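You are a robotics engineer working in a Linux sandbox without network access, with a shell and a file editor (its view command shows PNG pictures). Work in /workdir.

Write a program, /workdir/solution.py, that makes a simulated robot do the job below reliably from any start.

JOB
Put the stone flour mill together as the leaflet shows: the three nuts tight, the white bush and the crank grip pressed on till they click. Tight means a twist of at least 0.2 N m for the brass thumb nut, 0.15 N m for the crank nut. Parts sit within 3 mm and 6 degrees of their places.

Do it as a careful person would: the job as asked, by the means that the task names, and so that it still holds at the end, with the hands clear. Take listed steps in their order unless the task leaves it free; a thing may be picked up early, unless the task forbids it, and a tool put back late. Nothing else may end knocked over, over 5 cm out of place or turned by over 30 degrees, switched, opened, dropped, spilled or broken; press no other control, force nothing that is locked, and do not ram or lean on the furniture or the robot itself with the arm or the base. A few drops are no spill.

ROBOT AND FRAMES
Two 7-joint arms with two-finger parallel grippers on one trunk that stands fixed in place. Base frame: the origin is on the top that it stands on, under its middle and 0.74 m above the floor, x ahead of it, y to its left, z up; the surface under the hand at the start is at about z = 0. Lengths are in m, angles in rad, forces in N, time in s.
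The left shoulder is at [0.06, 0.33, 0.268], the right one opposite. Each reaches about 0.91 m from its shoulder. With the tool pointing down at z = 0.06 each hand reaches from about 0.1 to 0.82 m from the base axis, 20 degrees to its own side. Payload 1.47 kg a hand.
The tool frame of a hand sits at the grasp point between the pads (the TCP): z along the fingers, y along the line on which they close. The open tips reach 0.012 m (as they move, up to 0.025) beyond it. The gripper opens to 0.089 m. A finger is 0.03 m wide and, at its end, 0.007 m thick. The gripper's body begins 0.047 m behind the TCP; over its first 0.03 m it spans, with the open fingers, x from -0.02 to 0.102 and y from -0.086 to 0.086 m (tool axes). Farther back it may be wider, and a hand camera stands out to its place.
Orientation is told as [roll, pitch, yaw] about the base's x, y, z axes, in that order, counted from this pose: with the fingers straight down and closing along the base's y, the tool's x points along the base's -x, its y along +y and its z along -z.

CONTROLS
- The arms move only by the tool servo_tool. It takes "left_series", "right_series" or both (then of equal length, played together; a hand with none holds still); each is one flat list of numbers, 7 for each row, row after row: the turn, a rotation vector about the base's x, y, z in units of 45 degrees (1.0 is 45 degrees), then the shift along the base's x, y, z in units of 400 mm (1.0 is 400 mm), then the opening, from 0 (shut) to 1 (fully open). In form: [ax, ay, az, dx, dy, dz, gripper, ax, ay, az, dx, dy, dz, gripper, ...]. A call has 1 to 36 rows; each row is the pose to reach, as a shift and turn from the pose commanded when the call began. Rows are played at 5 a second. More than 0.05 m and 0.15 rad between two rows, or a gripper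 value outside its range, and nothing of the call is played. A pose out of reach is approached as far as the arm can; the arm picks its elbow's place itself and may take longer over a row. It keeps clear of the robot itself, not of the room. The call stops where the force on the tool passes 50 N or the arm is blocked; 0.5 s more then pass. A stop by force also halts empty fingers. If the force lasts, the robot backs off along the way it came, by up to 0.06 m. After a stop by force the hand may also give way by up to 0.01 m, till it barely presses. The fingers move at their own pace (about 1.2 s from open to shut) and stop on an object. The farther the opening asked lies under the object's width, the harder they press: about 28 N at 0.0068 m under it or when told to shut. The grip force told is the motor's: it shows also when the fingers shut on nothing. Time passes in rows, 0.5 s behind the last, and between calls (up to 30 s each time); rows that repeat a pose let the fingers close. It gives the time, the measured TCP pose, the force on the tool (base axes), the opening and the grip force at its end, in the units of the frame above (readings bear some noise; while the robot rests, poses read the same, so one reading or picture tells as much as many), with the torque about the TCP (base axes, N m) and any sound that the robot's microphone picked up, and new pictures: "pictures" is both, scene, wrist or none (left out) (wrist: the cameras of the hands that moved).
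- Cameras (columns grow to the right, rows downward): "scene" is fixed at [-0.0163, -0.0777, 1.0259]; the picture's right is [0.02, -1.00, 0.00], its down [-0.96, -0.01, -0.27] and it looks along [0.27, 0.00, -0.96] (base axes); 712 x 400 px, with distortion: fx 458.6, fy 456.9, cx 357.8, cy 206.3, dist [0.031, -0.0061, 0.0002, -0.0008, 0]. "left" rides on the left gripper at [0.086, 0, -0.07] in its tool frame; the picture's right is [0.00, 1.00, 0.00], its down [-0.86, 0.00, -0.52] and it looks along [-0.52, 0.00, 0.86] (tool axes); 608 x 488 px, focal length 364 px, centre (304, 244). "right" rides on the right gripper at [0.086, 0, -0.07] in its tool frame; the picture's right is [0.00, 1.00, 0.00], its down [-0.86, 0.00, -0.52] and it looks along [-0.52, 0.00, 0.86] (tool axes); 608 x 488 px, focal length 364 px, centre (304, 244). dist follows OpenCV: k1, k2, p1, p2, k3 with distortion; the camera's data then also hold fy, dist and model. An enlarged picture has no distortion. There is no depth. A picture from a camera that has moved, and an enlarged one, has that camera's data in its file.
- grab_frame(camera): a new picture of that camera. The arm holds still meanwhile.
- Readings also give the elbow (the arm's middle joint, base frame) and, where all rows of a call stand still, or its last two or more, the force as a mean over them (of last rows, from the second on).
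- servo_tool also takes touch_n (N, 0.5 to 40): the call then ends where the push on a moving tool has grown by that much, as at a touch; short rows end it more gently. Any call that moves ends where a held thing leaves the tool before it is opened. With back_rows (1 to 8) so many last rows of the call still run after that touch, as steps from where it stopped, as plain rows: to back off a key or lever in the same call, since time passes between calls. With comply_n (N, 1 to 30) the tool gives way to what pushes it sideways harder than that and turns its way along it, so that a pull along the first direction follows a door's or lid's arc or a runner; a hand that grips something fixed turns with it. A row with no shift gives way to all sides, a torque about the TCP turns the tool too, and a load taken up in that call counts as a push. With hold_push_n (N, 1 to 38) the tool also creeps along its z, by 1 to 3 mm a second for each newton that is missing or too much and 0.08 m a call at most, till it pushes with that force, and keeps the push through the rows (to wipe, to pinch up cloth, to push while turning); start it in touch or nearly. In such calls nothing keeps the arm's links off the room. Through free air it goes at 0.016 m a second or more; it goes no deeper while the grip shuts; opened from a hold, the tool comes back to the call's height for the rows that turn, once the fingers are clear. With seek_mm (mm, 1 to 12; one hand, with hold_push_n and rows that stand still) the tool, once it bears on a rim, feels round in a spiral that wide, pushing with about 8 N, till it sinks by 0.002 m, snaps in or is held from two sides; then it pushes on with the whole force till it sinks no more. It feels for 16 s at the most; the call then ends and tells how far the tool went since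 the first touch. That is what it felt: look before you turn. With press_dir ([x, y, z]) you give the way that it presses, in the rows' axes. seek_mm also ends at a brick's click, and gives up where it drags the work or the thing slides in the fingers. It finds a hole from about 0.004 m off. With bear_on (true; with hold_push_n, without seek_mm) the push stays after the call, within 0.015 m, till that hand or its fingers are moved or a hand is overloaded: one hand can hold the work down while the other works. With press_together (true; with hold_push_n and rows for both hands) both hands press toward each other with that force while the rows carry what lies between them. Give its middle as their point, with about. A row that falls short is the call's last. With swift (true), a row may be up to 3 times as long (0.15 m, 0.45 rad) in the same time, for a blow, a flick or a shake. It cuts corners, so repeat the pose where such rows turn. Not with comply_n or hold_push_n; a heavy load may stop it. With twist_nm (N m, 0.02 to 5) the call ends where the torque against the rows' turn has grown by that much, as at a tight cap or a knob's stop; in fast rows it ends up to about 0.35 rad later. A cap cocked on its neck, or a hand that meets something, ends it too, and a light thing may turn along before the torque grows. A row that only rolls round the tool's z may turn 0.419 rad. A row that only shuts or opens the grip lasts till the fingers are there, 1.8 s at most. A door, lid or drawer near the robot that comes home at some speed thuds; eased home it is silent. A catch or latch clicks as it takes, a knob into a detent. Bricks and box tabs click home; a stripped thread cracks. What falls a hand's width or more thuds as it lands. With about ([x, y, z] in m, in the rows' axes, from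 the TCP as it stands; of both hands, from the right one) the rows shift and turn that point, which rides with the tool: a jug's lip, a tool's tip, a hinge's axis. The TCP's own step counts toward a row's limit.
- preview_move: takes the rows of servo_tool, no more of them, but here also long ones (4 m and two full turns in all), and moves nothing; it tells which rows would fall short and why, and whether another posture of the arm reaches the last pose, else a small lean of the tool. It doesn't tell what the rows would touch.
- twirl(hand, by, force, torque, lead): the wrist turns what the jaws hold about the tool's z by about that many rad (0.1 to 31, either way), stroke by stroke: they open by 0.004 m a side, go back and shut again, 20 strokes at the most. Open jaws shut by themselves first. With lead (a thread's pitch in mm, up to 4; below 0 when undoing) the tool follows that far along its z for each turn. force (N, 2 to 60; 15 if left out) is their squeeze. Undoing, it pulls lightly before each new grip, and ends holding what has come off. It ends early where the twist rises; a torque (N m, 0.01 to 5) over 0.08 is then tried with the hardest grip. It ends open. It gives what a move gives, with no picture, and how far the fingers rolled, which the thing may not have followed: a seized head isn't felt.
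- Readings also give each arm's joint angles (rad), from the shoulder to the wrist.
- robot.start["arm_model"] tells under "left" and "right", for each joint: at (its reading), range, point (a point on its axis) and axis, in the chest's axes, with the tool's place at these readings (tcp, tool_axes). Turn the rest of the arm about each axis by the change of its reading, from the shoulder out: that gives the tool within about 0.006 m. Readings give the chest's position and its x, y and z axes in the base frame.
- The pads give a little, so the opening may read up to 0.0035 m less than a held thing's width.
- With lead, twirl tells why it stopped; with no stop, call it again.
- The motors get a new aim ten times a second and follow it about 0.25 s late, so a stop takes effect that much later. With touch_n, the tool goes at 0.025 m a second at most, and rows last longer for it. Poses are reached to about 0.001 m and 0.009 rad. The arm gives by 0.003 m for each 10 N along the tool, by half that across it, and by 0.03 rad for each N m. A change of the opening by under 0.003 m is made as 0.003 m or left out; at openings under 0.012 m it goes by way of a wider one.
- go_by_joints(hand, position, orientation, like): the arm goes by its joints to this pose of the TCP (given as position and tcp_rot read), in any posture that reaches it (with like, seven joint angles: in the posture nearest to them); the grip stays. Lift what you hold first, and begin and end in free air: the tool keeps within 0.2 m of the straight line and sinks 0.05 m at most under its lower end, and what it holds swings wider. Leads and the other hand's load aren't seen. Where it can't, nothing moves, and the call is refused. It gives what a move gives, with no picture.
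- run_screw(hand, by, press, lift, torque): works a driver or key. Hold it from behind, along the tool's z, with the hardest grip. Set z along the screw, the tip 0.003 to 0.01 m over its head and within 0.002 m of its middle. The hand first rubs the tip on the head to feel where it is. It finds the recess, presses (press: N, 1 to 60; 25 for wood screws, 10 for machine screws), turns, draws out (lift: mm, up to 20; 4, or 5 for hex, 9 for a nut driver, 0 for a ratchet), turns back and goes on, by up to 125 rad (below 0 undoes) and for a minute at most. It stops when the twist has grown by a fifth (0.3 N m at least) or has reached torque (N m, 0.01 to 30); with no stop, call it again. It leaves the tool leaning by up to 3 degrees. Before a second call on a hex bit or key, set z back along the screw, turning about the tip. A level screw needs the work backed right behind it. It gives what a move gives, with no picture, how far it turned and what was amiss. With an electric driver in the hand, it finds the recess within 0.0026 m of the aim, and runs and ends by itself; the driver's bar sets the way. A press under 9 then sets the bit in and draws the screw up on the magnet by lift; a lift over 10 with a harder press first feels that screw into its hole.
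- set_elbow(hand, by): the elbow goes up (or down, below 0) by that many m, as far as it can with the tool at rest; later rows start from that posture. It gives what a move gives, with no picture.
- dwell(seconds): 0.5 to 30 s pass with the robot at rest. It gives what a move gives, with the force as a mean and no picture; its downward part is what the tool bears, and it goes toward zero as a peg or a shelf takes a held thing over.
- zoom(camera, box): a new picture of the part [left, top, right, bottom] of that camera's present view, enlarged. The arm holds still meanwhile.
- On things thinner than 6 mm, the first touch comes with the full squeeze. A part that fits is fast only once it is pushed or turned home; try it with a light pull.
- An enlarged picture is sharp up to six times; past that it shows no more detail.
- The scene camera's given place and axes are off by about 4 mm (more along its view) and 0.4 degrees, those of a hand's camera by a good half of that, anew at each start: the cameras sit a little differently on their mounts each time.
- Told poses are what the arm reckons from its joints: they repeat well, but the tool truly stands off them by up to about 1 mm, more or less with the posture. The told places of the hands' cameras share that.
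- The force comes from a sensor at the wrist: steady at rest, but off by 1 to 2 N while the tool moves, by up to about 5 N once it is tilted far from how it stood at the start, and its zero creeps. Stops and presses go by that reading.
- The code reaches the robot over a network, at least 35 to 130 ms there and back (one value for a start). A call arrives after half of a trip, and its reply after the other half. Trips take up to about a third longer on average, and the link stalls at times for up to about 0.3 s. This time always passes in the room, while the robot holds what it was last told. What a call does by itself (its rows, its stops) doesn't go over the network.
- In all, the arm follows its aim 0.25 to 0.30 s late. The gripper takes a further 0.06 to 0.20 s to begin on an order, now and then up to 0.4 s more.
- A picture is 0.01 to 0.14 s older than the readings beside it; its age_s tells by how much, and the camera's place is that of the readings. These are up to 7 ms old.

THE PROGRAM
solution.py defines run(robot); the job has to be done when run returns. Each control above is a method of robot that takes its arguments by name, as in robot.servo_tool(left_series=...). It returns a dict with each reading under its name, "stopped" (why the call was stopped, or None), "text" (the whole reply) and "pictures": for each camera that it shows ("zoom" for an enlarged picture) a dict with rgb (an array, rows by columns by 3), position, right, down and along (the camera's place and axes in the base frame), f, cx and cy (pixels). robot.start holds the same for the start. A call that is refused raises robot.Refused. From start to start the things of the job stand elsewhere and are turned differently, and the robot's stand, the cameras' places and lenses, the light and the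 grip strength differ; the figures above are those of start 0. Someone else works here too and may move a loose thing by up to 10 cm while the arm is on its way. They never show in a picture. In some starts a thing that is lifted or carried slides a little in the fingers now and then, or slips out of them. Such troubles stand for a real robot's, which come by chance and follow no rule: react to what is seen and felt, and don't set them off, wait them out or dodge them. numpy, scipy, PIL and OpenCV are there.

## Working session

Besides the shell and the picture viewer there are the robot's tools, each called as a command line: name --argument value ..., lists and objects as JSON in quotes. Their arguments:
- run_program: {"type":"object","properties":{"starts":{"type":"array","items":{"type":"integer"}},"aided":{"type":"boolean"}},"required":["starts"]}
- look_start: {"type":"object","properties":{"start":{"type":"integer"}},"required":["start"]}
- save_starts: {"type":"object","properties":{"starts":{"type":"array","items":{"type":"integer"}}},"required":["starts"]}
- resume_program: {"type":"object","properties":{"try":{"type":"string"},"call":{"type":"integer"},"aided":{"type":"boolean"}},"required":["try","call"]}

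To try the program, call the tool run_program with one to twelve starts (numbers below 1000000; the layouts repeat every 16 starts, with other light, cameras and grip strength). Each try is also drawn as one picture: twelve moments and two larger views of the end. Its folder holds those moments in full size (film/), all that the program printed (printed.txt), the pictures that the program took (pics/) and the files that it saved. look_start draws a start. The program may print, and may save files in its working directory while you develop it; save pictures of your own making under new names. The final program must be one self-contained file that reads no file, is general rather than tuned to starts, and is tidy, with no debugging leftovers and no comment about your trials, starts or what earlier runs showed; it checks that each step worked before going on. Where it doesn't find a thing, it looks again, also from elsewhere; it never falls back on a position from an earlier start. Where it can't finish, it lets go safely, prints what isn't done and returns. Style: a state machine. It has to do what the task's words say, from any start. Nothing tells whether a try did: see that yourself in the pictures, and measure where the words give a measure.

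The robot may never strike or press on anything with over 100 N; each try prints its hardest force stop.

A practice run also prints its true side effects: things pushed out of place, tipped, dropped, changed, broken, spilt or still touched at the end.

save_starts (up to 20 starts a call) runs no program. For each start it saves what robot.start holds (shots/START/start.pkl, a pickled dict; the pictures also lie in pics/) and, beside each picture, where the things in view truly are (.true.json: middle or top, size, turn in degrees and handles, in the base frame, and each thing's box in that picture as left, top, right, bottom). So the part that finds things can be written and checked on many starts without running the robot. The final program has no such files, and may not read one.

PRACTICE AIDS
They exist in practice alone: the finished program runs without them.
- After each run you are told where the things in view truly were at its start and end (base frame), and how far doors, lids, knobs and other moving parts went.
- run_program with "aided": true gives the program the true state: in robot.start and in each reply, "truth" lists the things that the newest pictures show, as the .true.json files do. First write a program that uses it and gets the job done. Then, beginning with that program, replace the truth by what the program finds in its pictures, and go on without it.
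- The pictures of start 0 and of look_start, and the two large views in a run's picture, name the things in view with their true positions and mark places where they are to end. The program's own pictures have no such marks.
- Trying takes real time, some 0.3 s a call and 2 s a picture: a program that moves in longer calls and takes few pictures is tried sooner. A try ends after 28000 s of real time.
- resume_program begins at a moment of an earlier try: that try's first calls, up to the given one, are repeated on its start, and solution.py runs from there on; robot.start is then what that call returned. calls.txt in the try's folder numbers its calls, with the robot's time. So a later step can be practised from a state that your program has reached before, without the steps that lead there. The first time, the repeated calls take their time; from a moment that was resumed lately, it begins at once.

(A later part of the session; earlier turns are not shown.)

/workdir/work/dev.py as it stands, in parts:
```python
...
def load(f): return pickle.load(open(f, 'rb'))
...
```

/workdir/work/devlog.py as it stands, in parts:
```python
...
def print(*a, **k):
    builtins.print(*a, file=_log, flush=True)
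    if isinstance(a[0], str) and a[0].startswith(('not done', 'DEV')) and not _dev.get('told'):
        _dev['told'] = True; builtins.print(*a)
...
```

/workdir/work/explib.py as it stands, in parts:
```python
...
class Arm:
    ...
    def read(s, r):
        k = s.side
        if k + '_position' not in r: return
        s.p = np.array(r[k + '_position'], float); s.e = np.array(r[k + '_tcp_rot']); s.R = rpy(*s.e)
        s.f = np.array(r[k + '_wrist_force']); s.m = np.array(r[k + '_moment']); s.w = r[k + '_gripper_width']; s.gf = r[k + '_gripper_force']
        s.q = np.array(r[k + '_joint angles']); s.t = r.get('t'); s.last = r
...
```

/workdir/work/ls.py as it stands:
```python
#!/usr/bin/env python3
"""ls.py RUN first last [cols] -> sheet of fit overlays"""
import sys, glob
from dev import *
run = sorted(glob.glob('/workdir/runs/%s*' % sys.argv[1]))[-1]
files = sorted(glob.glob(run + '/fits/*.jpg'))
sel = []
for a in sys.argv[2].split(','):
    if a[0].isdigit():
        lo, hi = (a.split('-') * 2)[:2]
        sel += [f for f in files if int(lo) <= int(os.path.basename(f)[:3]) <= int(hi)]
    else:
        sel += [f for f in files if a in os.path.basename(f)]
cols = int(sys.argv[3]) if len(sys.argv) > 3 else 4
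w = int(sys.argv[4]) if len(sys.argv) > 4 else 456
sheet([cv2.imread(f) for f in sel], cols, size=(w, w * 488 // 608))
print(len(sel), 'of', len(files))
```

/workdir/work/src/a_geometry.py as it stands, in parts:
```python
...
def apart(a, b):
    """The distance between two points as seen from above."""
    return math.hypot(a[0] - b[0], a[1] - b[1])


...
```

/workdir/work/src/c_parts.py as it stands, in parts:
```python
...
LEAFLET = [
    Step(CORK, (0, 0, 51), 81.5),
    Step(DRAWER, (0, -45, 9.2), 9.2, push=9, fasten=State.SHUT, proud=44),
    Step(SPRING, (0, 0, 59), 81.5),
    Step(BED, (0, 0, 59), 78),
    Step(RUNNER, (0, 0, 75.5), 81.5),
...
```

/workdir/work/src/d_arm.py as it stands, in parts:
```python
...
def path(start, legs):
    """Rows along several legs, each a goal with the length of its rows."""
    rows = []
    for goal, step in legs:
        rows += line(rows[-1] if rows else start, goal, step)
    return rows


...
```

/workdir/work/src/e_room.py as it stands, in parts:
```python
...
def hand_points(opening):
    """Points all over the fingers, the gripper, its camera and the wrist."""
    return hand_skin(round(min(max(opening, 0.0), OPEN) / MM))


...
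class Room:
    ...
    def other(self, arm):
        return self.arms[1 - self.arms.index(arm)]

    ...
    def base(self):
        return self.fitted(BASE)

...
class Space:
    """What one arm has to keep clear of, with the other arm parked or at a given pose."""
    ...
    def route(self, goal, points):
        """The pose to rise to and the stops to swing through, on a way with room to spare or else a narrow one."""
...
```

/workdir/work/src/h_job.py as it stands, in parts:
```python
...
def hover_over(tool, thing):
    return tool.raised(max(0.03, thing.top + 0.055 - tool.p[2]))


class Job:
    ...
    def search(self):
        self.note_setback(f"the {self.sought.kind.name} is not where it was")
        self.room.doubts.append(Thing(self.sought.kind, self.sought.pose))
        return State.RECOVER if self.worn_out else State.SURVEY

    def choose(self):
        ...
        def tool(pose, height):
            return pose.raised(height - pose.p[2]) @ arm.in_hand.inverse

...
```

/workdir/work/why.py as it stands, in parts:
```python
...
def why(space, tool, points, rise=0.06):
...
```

View /workdir/work/m.png

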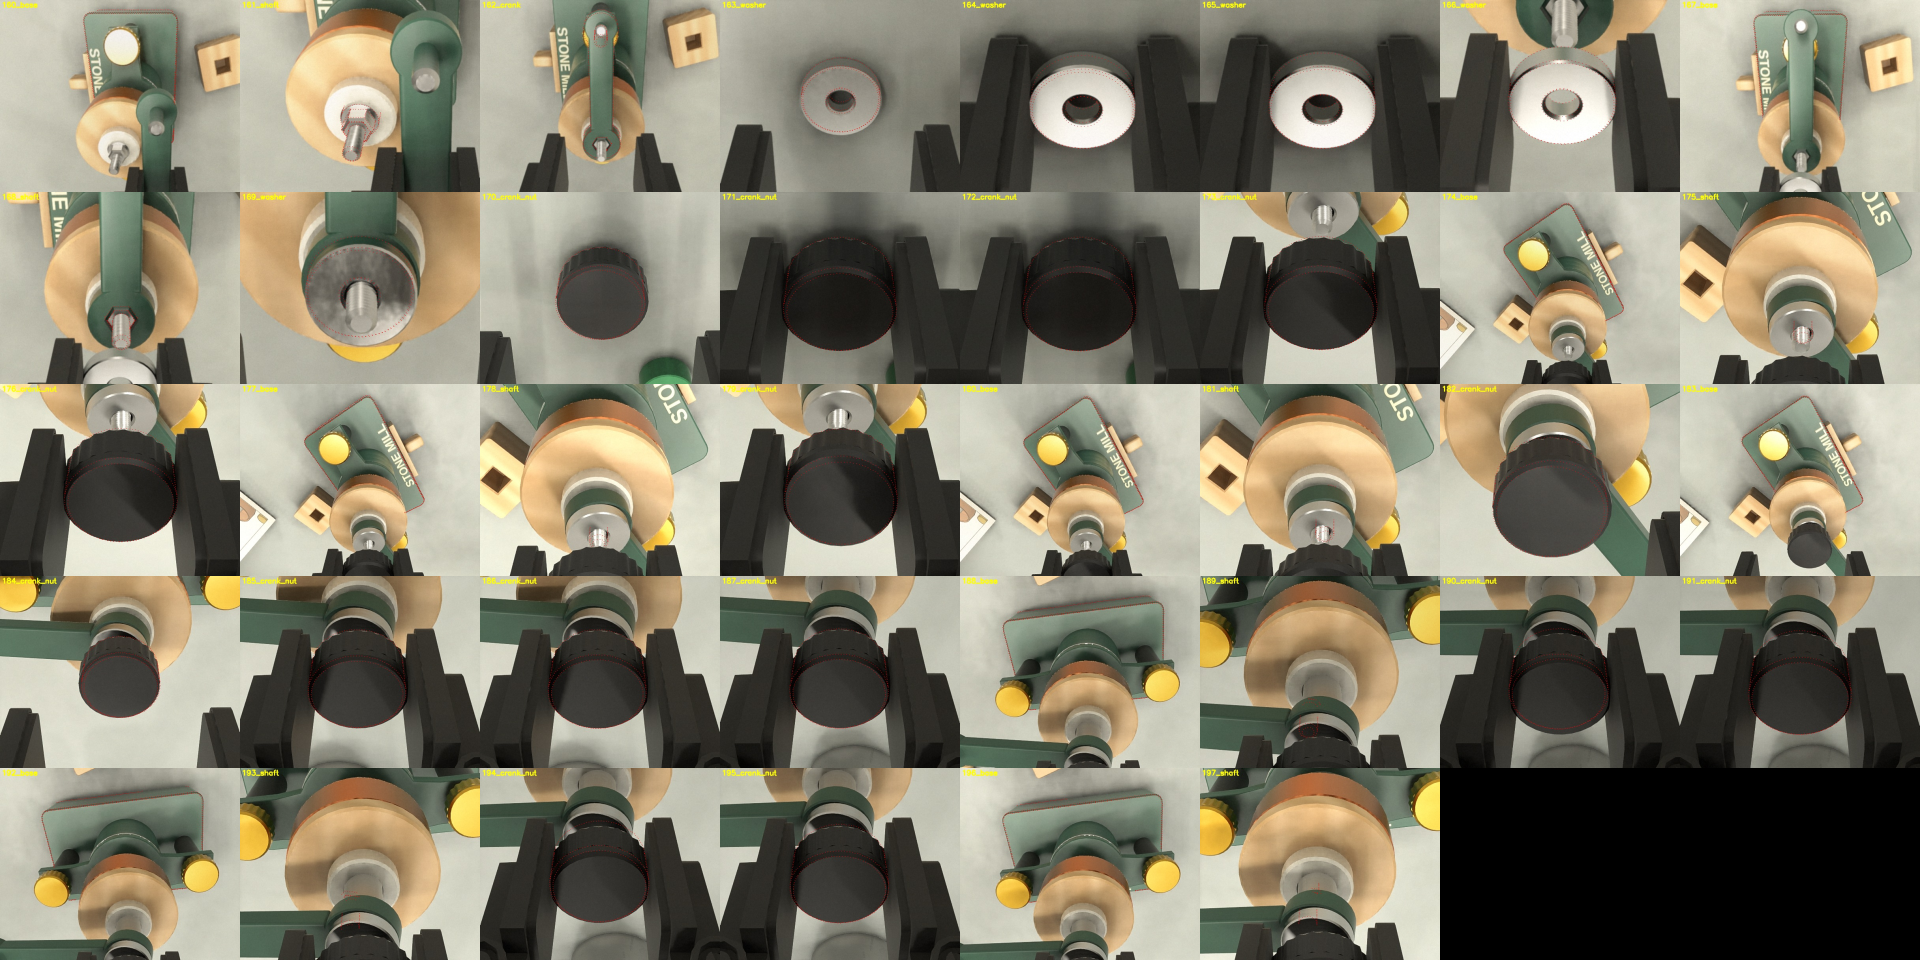

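```bash
cd /workdir/work; sh() { awk -v a=$2 -v b=$3 '{ if (match($0,/\[call [0-9]+/)) c=substr($0,RSTART+6,RLENGTH-6)+0; if (c>=a && c<=b) print }' ../runs/$1/log.txt | grep -vE '^(\[call|LOCATE|CHECK|CHOOSE|    thing)' | cut -c1-140; }; echo 69; sh 032_start69 700 735; echo 70; sh 032_start70 480 545; echo 68; sh 032_start68 720 760
cat > lg <<'E'
#!/bin/bash
awk -v a=$2 -v b=$3 '{ if (match($0,/\[call [0-9]+/)) c=substr($0,RSTART+6,RLENGTH-6)+0; if (c>=a && c<=b) print }' /workdir/runs/$1*/log.txt | grep -vE '^(\[call|LOCATE|CHECK|CHOOSE|    thing)' | sed 's/ turn \[[^]]* \([^ ]*\) *\]/ yaw \1/; s/  */ /g' | cut -c1-${4:-140}
E
chmod +x lg
```

```text
69
SET_DOWN  [call 703 t 1282 real 2287]
REFUSED go_by_joints {'hand': array('left', dtype='<U4'), 'position': array([0.5 , 0.05, 0.06]), 'orientation': array([0.07, 0.92, 1.11]), '
    fit 204 crank grip   d [ 0.3  -0.09 -0.54] turn [-0.   0.1  0. ] share 0.88 n 237
    fit 205 crank grip   d [-1.    0.45  0.  ] turn [ 0. -0.  0.] share 0.91 n 268
    cpu 4.2
  errand crank grip left from [487.    40.45  18.75] to SEAT ease 1.15 w 24.6 lean 0.00 q7 0.3 0.4
    fit 206 crank grip   d [-0.88  0.31  0.  ] turn [ 0. -0. -0.] share 0.67 n 366
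GRASP  [call 713 t 1310 real 2325]
    fit 207 crank grip   d [0.45 0.21 0.  ] turn [ 0. -0. -0.] share 0.74 n 366
    fit 208 crank grip   d [ 0.56 -0.06 -0.68] turn [ 0.  -0.3  0. ] share 0.78 n 361
    width 24.5 F [ 0.3 -0.5  0.1] grip 27.7 off [-0.22  0.    0.3 ]
ALIGN  [call 717 t 1315 real 2331]
    fit 209 crank grip   d [-0.03 -0.02 -0.01] turn [ 0.1 -0.1  0. ] share 0.74 n 362
    fit 210 base         d [ 0.17 -0.67  0.  ] turn [-0. -0. -0.] share 0.92 n 195
    fit 211 crank        d [-1.09  0.02 -0.  ] turn [-0.  -0.  -0.7] share 0.78 n 210
INSERT  [call 723 t 1320 real 2339]
crank grip: it stuck 12 mm over its seat
    at [-37.07 -62.64 216.57] seat [ 72.    0.  184.2] F [ 0.2 -0.7  0.3]
ALIGN  [call 725 t 1325 real 2349]
    fit 212 crank grip   d [-0.05 -0.02  0.01] turn [ 0.1 -0.1 -0. ] share 0.77 n 362
    fit 213 base         d [-0.28  0.02  0.  ] turn [-0. -0.  0.] share 0.82 n 196
    fit 214 crank        d [-0.08  1.29  0.  ] turn [-0.  -0.  -0.5] share 0.81 n 200
INSERT  [call 729 t 1326 real 2353]
crank grip: it stuck 13 mm over its seat
    at [-35.75 -62.59 213.53] seat [ 72.    0.  184.2] F [ 0.1 -0.4  0.1]
ALIGN  [call 731 t 1330 real 2361]
    fit 215 crank grip   d [ 0.   -0.02 -0.03] turn [ 0.1 -0.1  0. ] share 0.77 n 362
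    fit 216 base         d [0. 0. 0.] turn [ 0.  0. -0.] share 0.00 n 0
SEARCH  [call 734 t 1331 real 2364]
crank grip: the base is not where it was
SURVEY  [call 734 t 1331 real 2364]
    cpu 2.5
70
  errand crank right from [ 476.89 -428.89   12.65] to [ 422.72 -330.08    0.  ] ease 0.18 w 24.0 lean 0.40 q7 1.2 0.8
    fit 147 crank        d [1.   0.54 0.  ] turn [ 0. -0.  0.] share 0.87 n 306
    fit 148 crank        d [ 0.1  -6.09 -0.  ] turn [-0. -0. -0.] share 0.57 n 289
GRASP  [call 486 t 894 real 1333]
    fit 149 crank        d [-2.04 -0.27 -0.  ] turn [-0.   0.  -2.9] share 0.40 n 285
    fit 150 crank        d [ 0.08  0.17 -0.23] turn [-0.   0.5  0.5] share 0.43 n 284
    width 22.0 F [ 0.5  1.1 -0.2] grip 28.0 off [1.71 0.03 1.03]
SET_DOWN  [call 490 t 900 real 1339]
    fit 151 crank        d [ 0.19  0.17 -0.2 ] turn [0.  0.2 0.4] share 0.48 n 285
    fit 152 crank        d [-1.18 -1.91 -0.  ] turn [-0.  -0.  -3.2] share 0.79 n 284
  errand crank right from [ 438.82 -361.91   12.65] to SEAT ease 1.13 w 13.8 lean 0.00 q7 -2.1 -0.9
    fit 153 crank        d [-0.17  0.17  0.  ] turn [ 0.  -0.   0.1] share 0.85 n 284
    fit 154 crank        d [-0.38  0.47 -0.  ] turn [-0.  -0.   0.4] share 0.48 n 287
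GRASP  [call 502 t 919 real 1359]
    fit 155 crank        d [-0.09 -0.02  0.  ] turn [-0.  -0.  -0.2] share 0.84 n 274
    fit 156 crank        d [ 0.3   0.01 -0.62] turn [0.  0.3 0. ] share 0.85 n 274
    width 14.1 F [ 0.4  1.2 -0.6] grip 28.3 off [ 0.01  0.06 -0.11]
ALIGN  [call 506 t 925 real 1366]
    fit 157 crank        d [ 0.09 -0.02 -0.15] turn [ 0. -0. -0.] share 0.85 n 274
    fit 158 base         d [ 0.35  1.03 -0.  ] turn [-0.  -0.  -0.1] share 0.95 n 156
    fit 159 shaft        d [ 0.66 -0.58 -0.  ] turn [ 0.   0.  -1.4] share 0.86 n 165
INSERT  [call 512 t 930 real 1376]
    at [  0.03   0.13 175.84] seat [  0.    0.  176.3] F [0.4 1.  0.9]
    fit 160 crank        d [ 0.44 -1.14 -0.  ] turn [0.  0.  2.5] share 0.54 n 303
crank: in place
  errand washer right from [511.53 129.86   2.4 ] to SEAT ease 0.33 w 21.2 lean 0.00 q7 -2.3 -0.8
    fit 161 washer       d [0.3 0.  0. ] turn [-0. -0.  0.] share 0.73 n 527
GRASP  [call 518 t 943 real 1399]
    fit 162 washer       d [-0.2  -0.12  0.  ] turn [-0. -0.  0.] share 0.72 n 524
    fit 163 washer       d [ 1.41 -0.03 -1.53] turn [-0.1 -1.5 -0. ] share 0.96 n 525
    width 22.0 F [ 0.4  1.4 -0.2] grip 27.9 off [0.65 0.1  1.13]
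ALIGN  [call 522 t 950 real 1407]
    fit 164 washer       d [ 1.14  0.01 -1.03] turn [-0.  -0.1  0. ] share 0.95 n 524
    fit 165 base         d [ 0.15 -1.15  0.  ] turn [ 0.  0. -0.] share 0.92 n 220
    fit 166 shaft        d [-1.1  -1.47  0.  ] turn [-0.   0.  -6.8] share 0.62 n 82
INSERT  [call 528 t 955 real 1418]
washer: it stuck 10 mm over its seat
    at [ -1.26  -1.76 213.62] seat [  0.    0.  184.2] F [ 0.3  1.3 -0.2]
ALIGN  [call 530 t 961 real 1452]
    fit 167 washer       d [ 0.43 -0.08 -0.56] turn [-0.  -0.2  0. ] share 0.32 n 524
    fit 168 washer       d [-1.69 -0.02 -4.69] turn [ 0.1 17.5  0. ] share 0.36 n 450
    fit 169 base         d [-0.53  0.93  0.  ] turn [-0.  0.  0.] share 0.94 n 210
    fit 170 shaft        d [ 0.48 -1.01  0.  ] turn [-0.   0.  -6.9] share 0.52 n 73
INSERT  [call 534 t 962 real 1457]
    !! short right [ 2.3  -1.7   7.75] [ 0.57 -0.11  0.21] angle 0.01 [ 0.38  0.28  0.02  1.73  0.    1.12 -0.84]
washer: it stuck 4 mm over its seat
    !! short right [-1.3 -3.3 -6. ] [ 0.57 -0.11  0.23] angle 0.01 [ 0.38  0.28  0.02  1.7   0.    1.17 -0.85]
    at [ -2.5   -5.87 198.16] seat [  0.    0.  184.2] F [-0.1  1.3  0.1]
ALIGN  [call 538 t 989 real 1580]
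    fit 171 washer       d [-0.45  0.06  0.52] turn [-0.  -0.1 -0. ] share 0.28 n 504
    fit 172 washer       d [-0.93 -0.02 -5.46] turn [ 0.1 18.1  0. ] share 0.46 n 431
    fit 173 base         d [0. 0. 0.] turn [ 0.  0. -0.] share 0.00 n 0
SEARCH  [call 541 t 990 real 1583]
washer: the base is not where it was
SURVEY  [call 541 t 990 real 1583]
    cpu 2.4
68
FINISH  [call 726 t 1338 real 2637]
    fit 214 base         d [0. 0. 0.] turn [ 0. -0.  0.] share 0.00 n 0
mill: could not set the crank as the leaflet shows it: the mill is not where it was
RECOVER  [call 728 t 1340 real 2641]
FINISH  [call 729 t 1341 real 2642]
    fit 215 base         d [0. 0. 0.] turn [ 0. -0.  0.] share 0.00 n 0
mill: could not set the crank as the leaflet shows it: the mill is not where it was
RECOVER  [call 731 t 1342 real 2644]
FINISH  [call 732 t 1343 real 2645]
    fit 216 base         d [0. 0. 0.] turn [ 0. -0.  0.] share 0.00 n 0
mill: could not set the crank as the leaflet shows it: the mill is not where it was
RECOVER  [call 734 t 1344 real 2647]
FINISH  [call 735 t 1345 real 2648]
    fit 217 base         d [0. 0. 0.] turn [ 0. -0.  0.] share 0.00 n 0
mill: could not set the crank as the leaflet shows it: the mill is not where it was
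RECOVER  [call 737 t 1346 real 2650]
FINISH  [call 738 t 1348 real 2651]
    fit 218 base         d [0. 0. 0.] turn [ 0. -0.  0.] share 0.00 n 0
mill: could not set the crank as the leaflet shows it: the mill is not where it was
RECOVER  [call 740 t 1348 real 2653]
FINISH  [call 741 t 1350 real 2654]
    fit 219 base         d [0. 0. 0.] turn [ 0. -0.  0.] share 0.00 n 0
mill: could not set the crank as the leaflet shows it: the mill is not where it was
RECOVER  [call 743 t 1350 real 2656]
FINISH  [call 744 t 1352 real 2657]
    fit 220 base         d [0. 0. 0.] turn [ 0. -0.  0.] share 0.00 n 0
mill: could not set the crank as the leaflet shows it: the mill is not where it was
RECOVER  [call 746 t 1352 real 2658]
FINISH  [call 747 t 1354 real 2659]
    fit 221 base         d [0. 0. 0.] turn [ 0. -0.  0.] share 0.00 n 0
mill: could not set the crank as the leaflet shows it: the mill is not where it was
RECOVER  [call 749 t 1354 real 2661]
FINISH  [call 750 t 1356 real 2662]
    fit 222 base         d [0. 0. 0.] turn [ 0. -0.  0.] share 0.00 n 0
mill: could not set the crank as the leaflet shows it: the mill is not where it was
RECOVER  [call 752 t 1356 real 2664]
FINISH  [call 753 t 1358 real 2666]
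    fit 223 base         d [0. 0. 0.] turn [ 0. -0.  0.] share 0.00 n 0
mill: could not set the crank as the leaflet shows it: the mill is not where it was
RECOVER  [call 755 t 1359 real 2668]
LEAVE  [call 756 t 1360 real 2669]
```

```bash
cd /workdir/work; python3 ls.py 032_start69 205-216 6 300; cp m.png m1.png; python3 ls.py 032_start70 162-173 6 300; python3 -c "
import cv2,numpy as np
cv2.imwrite('m.png',np.vstack([cv2.imread('m1.png'),cv2.imread('m.png')]))"
```

```text
12 of 221
12 of 177
```

View /workdir/work/m.png

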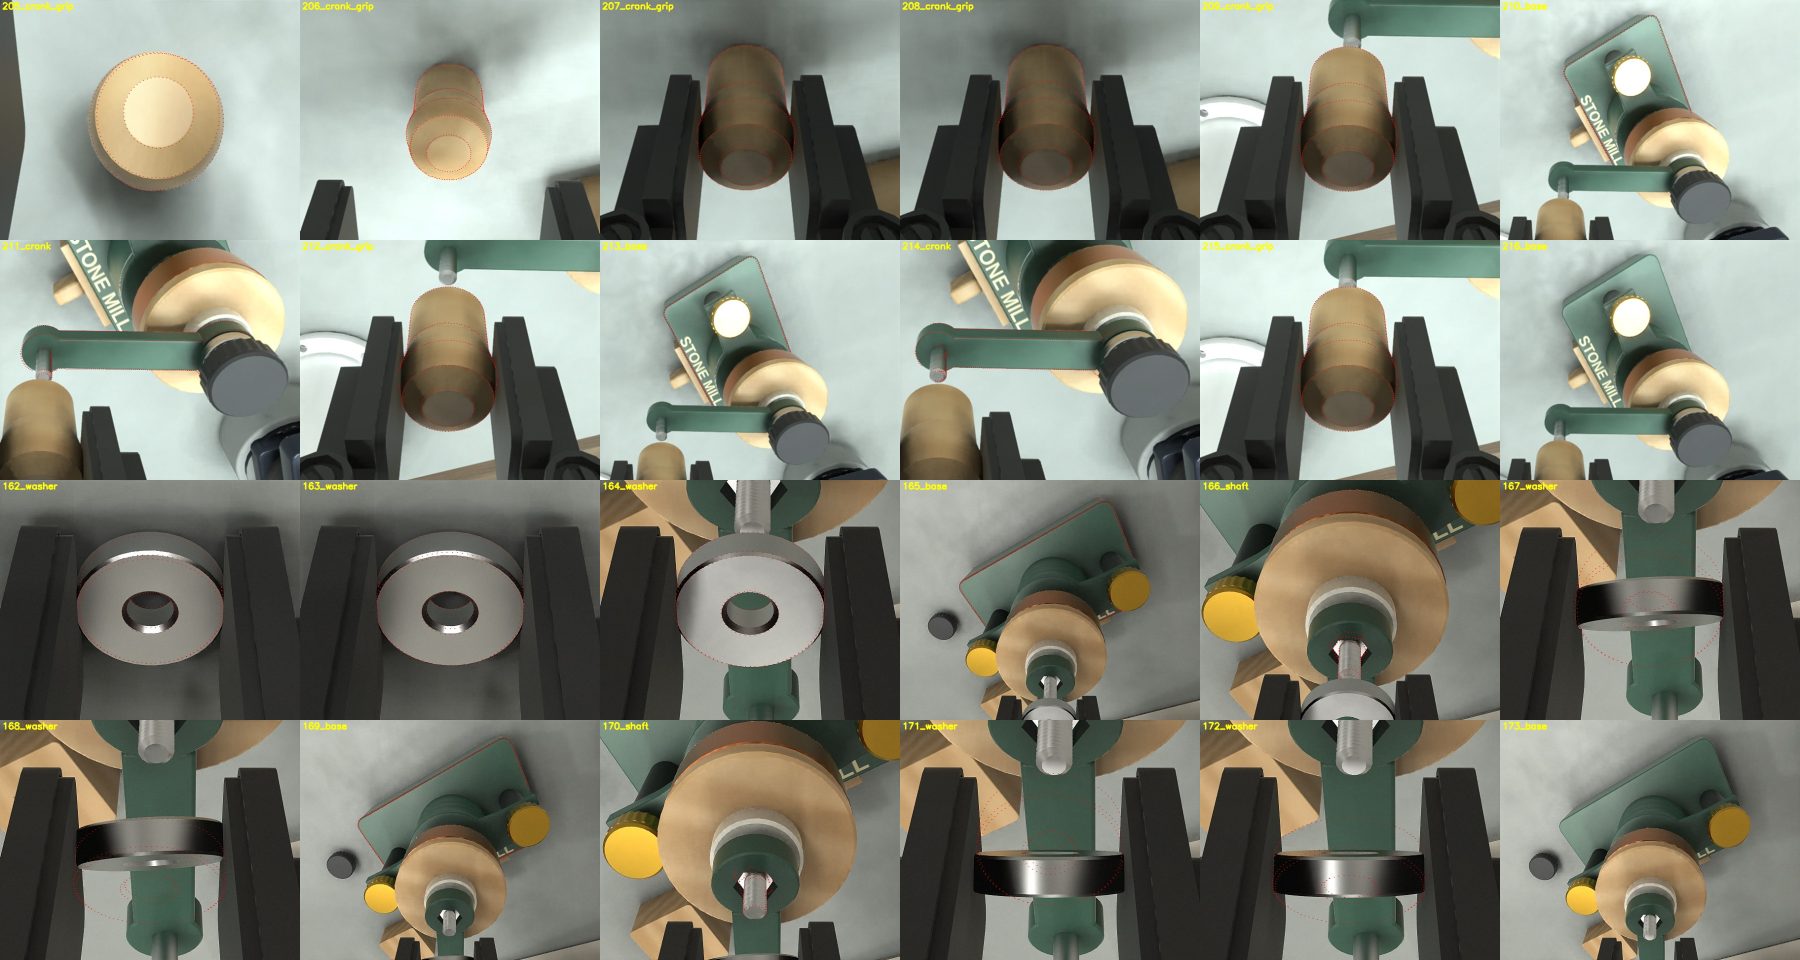

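```bash
cd /workdir/work; cat > st.py <<'E'
from dev import *
import sys
class _L(pickle.Unpickler):
    def persistent_load(self, key):
        if key == 'robot': return None
        return LEAFLET[int(key[5:])] if key.startswith('step:') else globals()[key[7:]]
def states(run):
    fs = glob.glob('/workdir/runs/%s*/states/*.pkl' % run)
    for f in sorted(fs, key=lambda f: float(os.path.basename(f).split('_')[0])):
        yield _L(open(f, 'rb')).load()
if __name__ == '__main__':
    for job, calls, n in states(sys.argv[1]):
        print(calls, '%.1e' % (np.linalg.det(job.room.base.pose.R) - 1), end=' | ')
E
python3 st.py 032_start71; echo; python3 st.py 032_start70; echo
python3 - <<'E'
import glob,re
for d in sorted(glob.glob('/workdir/runs/032*')):
    L=open(d+'/log.txt').read().split('\n'); out=[]
    for i,l in enumerate(L):
        if l.startswith(('ALIGN','SET_DOWN','SLIDE')):
            fs=[x for x in L[i+1:i+4] if x.startswith('    fit')]
            if not fs: continue
            name=fs[0][12:24]
            fs=[x for x in fs if x[12:24]==name][:2]
            for k,x in enumerate(fs):
                v=[float(a) for a in re.search(r'd \[([^]]*)\]',x)[1].split()]; t=[float(a) for a in re.search(r'turn \[([^]]*)\]',x)[1].split()]
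                if (sum(a*a for a in v)>0.8 or abs(t[1])>2) and (k==0 or float(fs[0].split('share')[1].split()[0])<0.7 and abs(v[2])>0.001): out.append('%s%s %s x%.1f z%.1f t%.0f s%s' % ('+' if k else '', x[8:11], name.strip(), v[0], v[2], t[1], x.split('share')[1].split()[0]))
    print(d[-2:], '; '.join(out))
E
```

```text
34 -1.1e-16 | 49 -1.1e-16 | 63 -6.7e-16 | 80 -6.7e-16 | 81 -6.7e-16 | 102 -6.7e-16 | 117 -1.0e-15 | 126 -2.6e-15 | 139 -8.1e-15 | 153 -8.1e-15 | 159 -8.1e-15 | 173 -2.5e-14 | 175 -2.5e-14 | 193 -2.3e-13 | 210 -6.8e-13 | 231 -6.1e-12 | 250 -1.8e-11 | 265 -5.5e-11 | 281 -1.6e-10 | 319 -4.9e-10 | 331 -4.9e-10 | 345 -1.5e-09 | 383 -4.4e-09 | 402 -1.3e-08 | 406 -1.3e-08 | 420 -4.0e-08 | 436 -1.2e-07 | 455 -3.6e-07 | 473 -1.1e-06 | 490 -3.2e-06 | 506 -9.7e-06 | 542 -7.9e-04 | 623 -2.1e-02 | 638 -2.1e-02 | 654 -6.2e-02 | 
35 -1.3e-15 | 44 -1.4e-14 | 58 -4.3e-14 | 75 -1.3e-13 | 84 -3.9e-13 | 105 -3.5e-12 | 117 -1.1e-11 | 121 -1.1e-11 | 134 -3.2e-11 | 156 -2.9e-10 | 172 -8.6e-10 | 187 -2.6e-09 | 200 -2.6e-09 | 221 -2.3e-08 | 238 -6.9e-08 | 278 -2.1e-07 | 291 -2.1e-07 | 305 -6.3e-07 | 343 -1.9e-06 | 360 -5.6e-06 | 363 -5.6e-06 | 377 -1.7e-05 | 392 -1.7e-05 | 407 -5.1e-05 | 426 -1.5e-04 | 445 -4.6e-04 | 480 -4.6e-04 | 497 -4.6e-04 | 515 -1.4e-03 | 
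64 +036 drawer x-0.3 z5.3 t1 s0.72; 045 spring x-0.6 z0.4 t-2 s0.83
65 +028 drawer x2.8 z3.0 t-1 s0.70; 043 spring x-0.7 z0.6 t1 s0.81; 045 spring x-1.3 z1.3 t-1 s0.77
66 
67 
68 +005 cork pad x0.1 z2.7 t0 s0.90; 028 spring x0.7 z-0.8 t-1 s0.66; +029 spring x-3.9 z2.1 t-14 s0.76; 152 bush x0.2 z-0.9 t-3 s0.76; 200 crank grip x0.5 z0.6 t4 s0.85
69 117 brass nut x0.9 z-0.9 t0 s0.82; 177 washer x1.4 z-1.6 t2 s0.94; 219 crank grip x-1.0 z0.3 t-0 s0.63; +220 crank grip x-1.3 z-0.0 t-0 s0.75
70 026 spring x-2.1 z1.9 t-0 s0.82; 082 brass nut x0.7 z-0.7 t0 s0.91; 164 washer x1.1 z-1.0 t-0 s0.95; +168 washer x-1.7 z-4.7 t18 s0.36; +172 washer x-0.9 z-5.5 t18 s0.46
71 +028 drawer x0.1 z2.9 t-1 s0.69; 073 pillar x0.8 z-0.9 t-1 s0.73; +121 hopper x-0.6 z2.9 t-0 s0.80; 158 crank x-0.4 z0.9 t-0 s0.60; +159 crank x-2.6 z7.6 t-5 s0.68; 179 crank nut x0.3 z-0.8 t-3 s0.72; +191 crank nut x2.5 z-4.3 t-0 s0.92
```

```bash
cd /workdir/work; cat > t25.py <<'E'
from why import *
from st import *
import st
def at(run, call):
    return [j for j, c, n in states(run) if c == call][0]
from st import Space, Planner, hand_points, hover_over, part_points
for run, call in (('032_start66', 80), ('032_start66', 164), ('032_start67', 92), ('032_start68', 358), ('032_start69', 111), ('032_start69', 221), ('032_start69', 359), ('032_start69', 506), ('032_start71', 153)):
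    job = at(run, call); job.choose(); e = job.errand; arm = e.arm; room = job.room; other = room.other(arm)
    print(run, call, e.thing.kind.name, arm.side, 'ease %.2f' % e.ease, 'thing', e.thing.middle, 'arm at', arm.tool.p, arm.joints.round(2), 'other at', other.tool.p, other.joints.round(2))
    for who, goal, oth in ((other, other.parking, arm.aim), (arm, hover_over(e.thing.pose @ e.grasp, e.thing), other.parking)):
        if apart(who.tool.p, goal.p) < 0.02: continue
        sp = Space(room, who, (None,), oth); pts = hand_points(min(who.opening, e.hold.opening) if who is arm else who.opening)
        r = sp.route(goal, pts)
        print('    ', who.side, 'to', goal.p, 'route', r and [s[0].p.round(2) for s in r[1]], '| here:', why(sp, who.tool, pts, 0), '| goal:', why(sp, goal, pts, 0))
E
python3 t25.py 2>&1 | cut -c1-330
```

```text
032_start66 80 spring right ease 0.82 thing [0.154 0.134 0.007] arm at [0.301 0.002 0.097] [ 0.9   0.02  0.04  2.44  0.    0.68 -0.28] other at [0.28 0.73 0.34] [-1.08 -0.08  0.01  1.81  0.    1.41  0.  ]
     right to [0.154 0.134 0.068] route [array([0.15, 0.13, 0.18])] | here: hand(pt [15. 21. 25.] col [0.32 0.06] top 0.05)=1.92 q7=4.11 | goal: wristl=0.81 wristl^=0.81
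032_start66 164 pillar left ease 0.57 thing [ 0.134 -0.251  0.027] arm at [0.279 0.73  0.34 ] [-0.98 -0.08 -0.08  1.8  -0.01  1.42  0.  ] other at [0.374 0.045 0.154] [ 0.8   0.15  0.07  2.08 -0.01  0.91  1.24]
     right to [ 0.28 -0.73  0.34] route [array([ 0.53, -0.38,  0.33]), array([ 0.28, -0.73,  0.34])] | here: hand(pt [ 0. 17. 24.] col [0.37 0.04] top 0.12)=1.20 q7=2.54 | goal: hand(pt [-15. -24.  24.] col [ 0.3  -0.72] top 0.28)=2.38 reach=3.48
     left to [ 0.134 -0.251  0.108] route [array([0.57, 0.22, 0.32]), array([ 0.13, -0.25,  0.3 ])] | here: reach=3.49 reach^=3.49 | goal: wristr=0.49 wristr^=0.49
032_start67 92 cork pad right ease 0.63 thing [0.157 0.275 0.004] arm at [ 0.28 -0.73  0.34] [-1.16 -0.07  0.09  1.8   0.01  1.42 -0.  ] other at [0.299 0.002 0.174] [ 0.73 -0.15  0.21  2.37  0.04  0.92  0.74]
     left to [0.28 0.73 0.34] route [array([0.5 , 0.36, 0.28]), array([0.28, 0.73, 0.34])] | here: hand(pt [-15. -19.  25.] col [0.28 0.05] top 0.12)=3.04 q7=3.29 | goal: reach=3.48 reach^=3.48
     right to [0.156 0.276 0.063] route [array([ 0.59, -0.23,  0.33]), array([0.16, 0.28, 0.32])] | here: hand(pt [ 15. -39.  20.] col [ 0.32 -0.75] top 0.28)=2.73 reach=3.46 | goal: wristl=0.54 wristl^=0.54
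032_start68 358 brass nut left ease 1.16 thing [ 0.166 -0.254  0.009] arm at [0.281 0.728 0.341] [-1.01 -0.08 -0.05  1.81 -0.    1.41  0.  ] other at [ 0.348 -0.02   0.179] [ 0.56 -0.09  0.26  2.29  0.02  0.95 -1.55]
     right to [ 0.28 -0.73  0.34] route [array([ 0.5 , -0.38,  0.32]), array([ 0.28, -0.73,  0.34])] | here: q7=2.03 q7^=2.03 | goal: hand(pt [-15. -28.  24.] col [ 0.3  -0.74] top 0.28)=2.44 reach=3.48
     left to [ 0.166 -0.254  0.072] route [array([0.58, 0.24, 0.32]), array([ 0.17, -0.25,  0.3 ])] | here: reach=3.50 reach^=3.50 | goal: wristr=1.04 wristr^=1.04
032_start69 111 spring right ease 0.29 thing [0.071 0.219 0.007] arm at [0.209 0.142 0.096] [ 1.21  0.26  0.06  2.12 -0.02  0.76 -0.46] other at [0.28 0.73 0.34] [-1.09 -0.07  0.02  1.8   0.    1.42  0.  ]
     right to [0.071 0.219 0.069] route [array([0.07, 0.22, 0.38])] | here: wristl=1.41 wristl^=1.41 | goal: wristl=0.26 wristl^=0.26
032_start69 221 runner stone right ease 1.10 thing [0.195 0.327 0.01 ] arm at [ 0.279 -0.731  0.34 ] [-1.   -0.08 -0.07  1.8  -0.    1.41  0.  ] other at [0.22  0.075 0.13 ] [ 0.96 -0.44  0.06  2.77  0.03  0.81  0.64]
     left to [0.28 0.73 0.34] route [array([0.45, 0.34, 0.24]), array([0.28, 0.73, 0.34])] | here: hand(pt [-15.  32.  14.] col [0.17 0.07] top 0.12)=2.17 wristl=2.89 | goal: reach=3.48 reach^=3.48
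     right to [0.194 0.328 0.075] route [array([ 0.51, -0.3 ,  0.32]), array([0.22, 0.09, 0.3 ]), array([0.19, 0.33, 0.3 ])] | here: hand(pt [-15.  39.  20.] col [ 0.24 -0.72] top 0.28)=2.77 reach=3.47 | goal: wristl=0.96 wristl^=0.96
032_start69 359 brass nut left ease 1.16 thing [ 0.2   -0.137  0.009] arm at [0.28 0.73 0.34] [-0.96 -0.08 -0.1   1.8  -0.01  1.41  0.01] other at [ 0.2   -0.137  0.072] [ 0.83 -0.18  0.01  2.72  0.15  0.99  0.21]
     right to [ 0.28 -0.73  0.34] route [array([ 0.41, -0.36,  0.31]), array([ 0.28, -0.73,  0.34])] | here: hand(pt [ 15. -20.  24.] col [ 0.2  -0.14] top 0.02)=2.14 wristr=3.58 | goal: hand(pt [-15. -28.  24.] col [ 0.3  -0.74] top 0.28)=2.44 reach=3.49
     left to [ 0.2   -0.137  0.072] route [array([0.53, 0.28, 0.32]), array([ 0.2 , -0.14,  0.3 ])] | here: reach=3.48 reach^=3.48 | goal: wristr=1.35 wristr^=1.35
032_start69 506 lid left ease 1.06 thing [ 0.124 -0.219  0.007] arm at [0.279 0.731 0.34 ] [-0.99 -0.08 -0.08  1.8  -0.    1.41 -0.  ] other at [0.221 0.075 0.253] [ 1.14 -0.13  0.05  2.11  0.01  1.16  0.55]
     right to [ 0.28 -0.73  0.34] route [array([ 0.51, -0.3 ,  0.32]), array([ 0.28, -0.73,  0.34])] | here: hand(pt [ 0. 15. 25.] col [0.22 0.07] top 0.20)=2.42 wristl=2.91 | goal: hand(pt [-15. -22.  25.] col [ 0.3  -0.74] top 0.28)=2.36 reach=3.49
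     left to [ 0.123 -0.22   0.069] route [array([0.55, 0.22, 0.33]), array([ 0.12, -0.22,  0.32])] | here: reach=3.48 reach^=3.48 | goal: wristr=0.91 wristr^=0.91
032_start71 153 bed stone right ease 0.67 thing [0.232 0.216 0.008] arm at [ 0.281 -0.73   0.34 ] [-1.01 -0.08 -0.05  1.8  -0.01  1.41  0.01] other at [0.232 0.216 0.072] [ 0.7  -0.3   0.01  2.82 -0.15  1.   -0.23]
     left to [0.28 0.73 0.34] route [array([0.28, 0.73, 0.34])] | here: hand(pt [15. 32. 20.] col [0.23 0.22] top 0.02)=2.47 wristl=2.76 | goal: reach=3.48 reach^=3.48
     right to [0.232 0.216 0.071] route [array([ 0.57, -0.28,  0.34]), array([0.23, 0.22, 0.32])] | here: hand(pt [-15. -39.  20.] col [ 0.3  -0.74] top 0.28)=2.72 reach=3.48 | goal: wristl=0.53 wristl^=0.53
```

```bash
cd /workdir/work; ./lg 032_start66 160 175 200; echo; ./lg 032_start67 60 110 200; echo; ./lg 032_start64 110 130 200;  echo; ./lg 032_start69 60 92 200
```

```text
INSERT [call 161 t 268 real 365]
 at [53.93 0.03 47. ] seat [54. 0. 47.] F [ 0.1 -3.1 7.9]
 fit 052 pillar d [-0.29 -0.03 0. ] yaw 0. share 0.62 n 310
pillar: in place
 errand pillar left from [ 134.05 -251.3 26.5 ] to [232. -88. 0.] ease 0.57 w 18.0 lean 0.40 q7 1.6 0.9
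REFUSED go_by_joints {'hand': array('left', dtype='<U4'), 'position': array([ 0.13, -0.25, 0.3 ]), 'orientation': array([-0. , -0.4 , -2.36]), 'like': array([1.33, 0.19, 0. , 1.68, 0.39, 1.08, 1.96])}
 !! call 170 servo_tool {'left hand out of reach, approached as far as the arm can': 'row 33 (row 33: the arm would meet the other arm; short by 0.018 m and 0.017 rad)'}
 !! short left [56.02 16.17 0.5 ] [ 0.13 -0.25 0.3 ] angle 0.04 [0.76 0.2 0.52 1.7 0.25 1.06 1.96]
pillar: could not look at a part from close by: the left hand did not get there
RECOVER [call 170 t 299 real 407]
 errand pillar left from [ 134.05 -251.3 26.5 ] to [232. -88. 0.] ease 0.33 w 18.0 lean 0.40 q7 1.2 0.9
 !! call 172 servo_tool {'left hand out of reach, approached as far as the arm can': 'row 1 (row 1: the arm would meet the other arm; short by 0.039 m and 0.0 rad)'}
 !! short left [ 0.3 0. -78.4] [ 0.19 -0.23 0.38] angle 0.00 [0.76 0.2 0.52 1.7 0.25 1.07 1.96]
pillar: could not look at a part from close by: the left hand did not get there
RECOVER [call 172 t 302 real 409]
 errand pillar left from [ 134.05 -251.3 26.5 ] to [232. -88. 0.] ease 0.30 w 18.0 lean 0.40 q7 2.2 0.9
 !! call 174 servo_tool {'left hand out of reach, approached as far as the arm can': 'row 1 (row 1: the arm would meet the other arm; short by 0.039 m and 0.0 rad)'}
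 !! short left [ -0.09 0. -78.4 ] [ 0.19 -0.23 0.38] angle 0.00 [0.76 0.2 0.52 1.7 0.25 1.07 1.96]
pillar: could not look at a part from close by: the left hand did not get there
RECOVER [call 174 t 304 real 412]
 errand pillar right from [ 134.05 -251.3 26.5 ] to [232. -88. 0.] ease 0.21 w 18.0 lean 0.40 q7 0.0 0.4
 !! call 176 servo_tool {'left hand out of reach, approached as far as the arm can': 'row 1 (row 1: the arm would meet the other arm; short by 0.018 m and 0.0 rad)'}
 !! short left [ 0. 0. -18.4] [ 0.19 -0.23 0.32] angle 0.00 [0.76 0.2 0.52 1.7 0.25 1.07 1.96]
pillar: could not look at a part from close by: the left hand did not get there

 errand base left from [353.93 -84.13 59.65] to [318.56 -48.78 0. ] ease 1.22 w 7.8 lean 0.00 q7 -1.2 -1.2
 fit 001 base d [-0.75 -0.5 0. ] yaw -0.1 share 0.86 n 744
GRASP [call 70 t 122 real 174]
DRAG [call 72 t 128 real 179]
 -- [ 3.9 -2.37 -0.78] F [ 8.3 -7.6 -5.7] None
 fit 002 base d [-0.82 -0.22 0. ] yaw -0.1 share 0.75 n 742
 fit 003 base d [-0.89 -0.16 -0. ] yaw 8.4 share 0.47 n 721
 fit 004 base d [-1.04 -0.38 0. ] yaw -8. share 0.34 n 724
 base [317.85 -47.65 0. ] 114.1
 errand base left from [317.86 -47.64 59.65] to [300.89 -31.1 0. ] ease 1.22 w 7.8 lean 0.00 q7 -1.2 -1.2
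 fit 005 base d [ 1.64 -0.39 0. ] yaw -0.2 share 0.69 n 742
GRASP [call 78 t 138 real 189]
DRAG [call 80 t 144 real 193]
 -- [ 4.14 -1.69 -1.29] F [ 5.7 -5. -7.3] None
 fit 006 base d [-1.24 -0.16 -0. ] yaw -3.6 share 0.74 n 741
 fit 007 base d [-1.24 -0.18 0. ] yaw 8.1 share 0.48 n 715
 fit 008 base d [-1.48 -0.39 0. ] yaw -7.9 share 0.35 n 723
 base [300.86 -30.3 0. ] 110.3
 errand base left from [300.86 -30.29 59.65] to [300.86 -0.3 0. ] ease 1.24 w 7.8 lean 0.00 q7 0.8 0.8
 fit 009 base d [ 0.4 -0.37 -0. ] yaw 0.1 share 0.77 n 797
GRASP [call 86 t 154 real 205]
DRAG [call 88 t 160 real 210]
 -- [-0.76 -3.07 -1.39] F [ 0.7 -9.7 -6.4] None
 fit 010 base d [ 0.16 0.34 -0. ] yaw 4.2 share 0.94 n 794
 fit 011 base d [0.45 0.22 0. ] yaw 8.2 share 0.34 n 782
 fit 012 base d [0.17 0.27 0. ] yaw -8. share 0.52 n 774
 base [300.52 2.08 0. ] 114.6
 errand cork pad right from [156.8 275.49 4. ] to [232. 216. 0.] ease 0.63 w 47.2 lean 0.40 q7 1.4 1.2
REFUSED go_by_joints {'hand': array('right', dtype='<U5'), 'position': array([0.16, 0.28, 0.32]), 'orientation': array([-0. , -0.4 , 2.62]), 'like': array([1.27, 0.39, 0. , 1.34, 0.4 , 1.34, 1.72])} [
 !! call 98 servo_tool {'right hand out of reach, approached as far as the arm can': 'row 36 (row 36: the arm would meet the other arm; short by 0.012 m and 0.0 rad)'}
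 !! short right [12.23 -4.01 0.39] [0.19 0.26 0.32] angle 0.01 [0.83 0.41 0.48 1.36 0.19 1.31 1.77]
cork pad: could not look at a part from close by: the right hand did not get there
RECOVER [call 98 t 186 real 235]
 errand cork pad right from [156.8 275.49 4. ] to [232. 216. 0.] ease 0.42 w 47.2 lean 0.40 q7 1.0 0.9
 !! call 100 servo_tool {'the left upper arm leant on something, up to 5 N': ''}
REFUSED go_by_joints {'hand': array('right', dtype='<U5'), 'position': array([0.15, 0.25, 0.38]), 'orientation': array([-0. , -0.4 , -3.14]), 'like': array([1.24, 0.59, 0. , 0.82, 0.39, 1.85, 1.33])} 
 !! call 101 servo_tool {'right hand out of reach, approached as far as the arm can': 'row 11 (row 11: the arm would meet the other arm; short by 0.006 m and 0.035 rad)'}
 !! short right [ 39.34 9.02 -22.57] [0.15 0.25 0.37] angle 0.39 [ 1.77 0.78 -1.22 0.99 1.1 1.92 1.38]
cork pad: could not look at a part from close by: the right hand did not get there
RECOVER [call 101 t 193 real 242]
 errand cork pad right from [156.8 275.49 4. ] to [232. 216. 0.] ease 0.40 w 47.2 lean 0.40 q7 1.8 1.2
REFUSED go_by_joints {'hand': array('right', dtype='<U5'), 'position': array([0.16, 0.28, 0.06]), 'orientation': array([ 0. , -0.4 , 2.09]), 'like': array([1.37, 0.54, 0. , 1.9 , 0.61, 0.47, 1.91])} [
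 !! call 103 servo_tool {'right hand out of reach, approached as far as the arm can': 'row 1 (row 1: the arm would meet the other arm; short by 0.005 m and 0.017 rad)'}
 !! short right [-45.29 -26.16 214.9 ] [0.24 0.28 0.13] angle 0.55 [ 1.77 0.78 -1.22 1. 1.1 1.92 1.38]
 cpu 2.8
cork pad: could not look at a part from close by: the right hand did not get there
RECOVER [call 103 t 198 real 251]
cork pad: found no way to bring it
SURVEY [call 104 t 200 real 252]

 errand drawer left from [ 256.79 -338.28 16.3 ] to SEAT ease 0.17 w 57.8 lean 0.00 q7 -2.7 -0.5
REFUSED go_by_joints {'hand': array('left', dtype='<U4'), 'position': array([ 0.25, -0.34, 0.09]), 'orientation': array([-0. , 0. , -0.84]), 'like': array([ 1.29, 0.97, 0. , 0.99, 0. , 1.19, -2.7 ])} 
 fit 019 drawer d [1.26 0.86 0. ] yaw 0.1 share 0.85 n 526
 fit 020 drawer d [10.87 -9.84 0. ] yaw 0.2 share 0.40 n 601
GRASP [call 120 t 212 real 273]
 fit 021 drawer d [ 0.39 -1.27 0. ] yaw -0.2 share 0.67 n 496
 fit 022 drawer d [ 0.51 0.1 -0.58] yaw share 0.76 n 503
 width 57.5 F [ 0.1 0.1 -0.7] grip 27.5 off [-1.02 -0.19 0.15]
ALIGN [call 124 t 218 real 282]
 !! call 125 servo_tool {'left hand out of reach, approached as far as the arm can': 'row 3 (row 3: the arm would meet the other arm; short by 0.029 m and 0.0 rad)'}
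 !! short left [ 0.18 -0.76 -28.7 ] [ 0.25 -0.33 0.18] angle 0.00 [ 1.06 0.95 0.47 0.9 -0.39 1.36 -2.55]
drawer: could not bring it over the mill and measure both: the left hand did not get there
RECOVER [call 125 t 220 real 285]
SET_DOWN [call 126 t 221 real 287]
 fit 023 drawer d [-0.03 0.05 0.09] yaw share 0.81 n 503
 fit 024 drawer d [-1.1 0.42 0. ] yaw -0.1 share 0.86 n 526

ALIGN [call 63 t 122 real 174]
 fit 013 drawer d [ 0.05 -0.05 -0.09] yaw 0.1 share 0.78 n 505
 fit 014 base d [ 0.36 0.2 -0. ] yaw -0.1 share 0.86 n 469
SLIDE [call 68 t 128 real 184]
REFUSED go_by_joints {'hand': array('right', dtype='<U5'), 'position': array([0.2 , 0.19, 0.18]), 'orientation': array([-0. , -0. , -1.41]), 'like': array([ 1.3 , 0.27, 0. , 1.84, 0. , 1.03, -0.43])} 
 !! call 70 servo_tool {'right hand out of reach, approached as far as the arm can': 'row 9 (row 9: the arm would meet the other arm; short by 0.008 m and 0.0 rad)'}
 !! short right [ -3.53 -46.88 2.3 ] [0.2 0.19 0.18] angle 0.01 [ 1.19 0.12 0.09 2.03 -0. 0.99 -0.45]
drawer: could not start the drawer into its opening: the right hand did not get there
RECOVER [call 70 t 132 real 187]
SET_DOWN [call 71 t 133 real 188]
 fit 015 drawer d [-0.17 -0.01 0.09] yaw 0.1 share 0.80 n 505
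 fit 016 drawer d [-0.49 0.04 -0. ] yaw 0.1 share 0.85 n 526
 errand drawer right from [231.51 -71.96 16.3 ] to SEAT ease 0.11 w 57.8 lean 0.00 q7 2.6 2.7
 fit 017 drawer d [ 0.4 -0.21 0. ] yaw -0.1 share 0.81 n 608
 fit 018 drawer d [ 0.42 -12.18 -0. ] yaw -0. share 0.46 n 529
GRASP [call 79 t 146 real 203]
 fit 019 drawer d [-0.22 -0.2 0. ] yaw 0.2 share 0.63 n 551
 fit 020 drawer d [-0.13 0.07 0.18] yaw 0.1 share 0.70 n 551
 width 57.6 F [ 0. -0.1 -0.4] grip 26.9 off [0.53 0.02 0.35]
ALIGN [call 83 t 153 real 209]
 fit 021 drawer d [-0.02 0.03 0.02] yaw share 0.69 n 551
 fit 022 base d [ 0.18 -0.5 -0. ] yaw -0.1 share 0.88 n 353
SLIDE [call 87 t 156 real 215]
 fit 023 drawer d [-0.07 0.03 0.06] yaw 0.1 share 0.66 n 551
 -- [0.16 0. 0.2 ] F [ 0. 0. -0.5] None
SHUT [call 92 t 168 real 226]
 fit 024 drawer d [-0.06 0.15 -0. ] yaw 0. share 0.79 n 397
 -- [-0.31 3.78 1.08] F [-0.7 7.4 -2. ] None
 fit 025 drawer d [ 0.79 -3.45 0. ] yaw 0.2 share 0.82 n 62
 fit 026 base d [-0.08 -0.52 -0. ] yaw 0.2 share 0.94 n 362
drawer: could not shut the drawer: it stands 4 mm off its place
```

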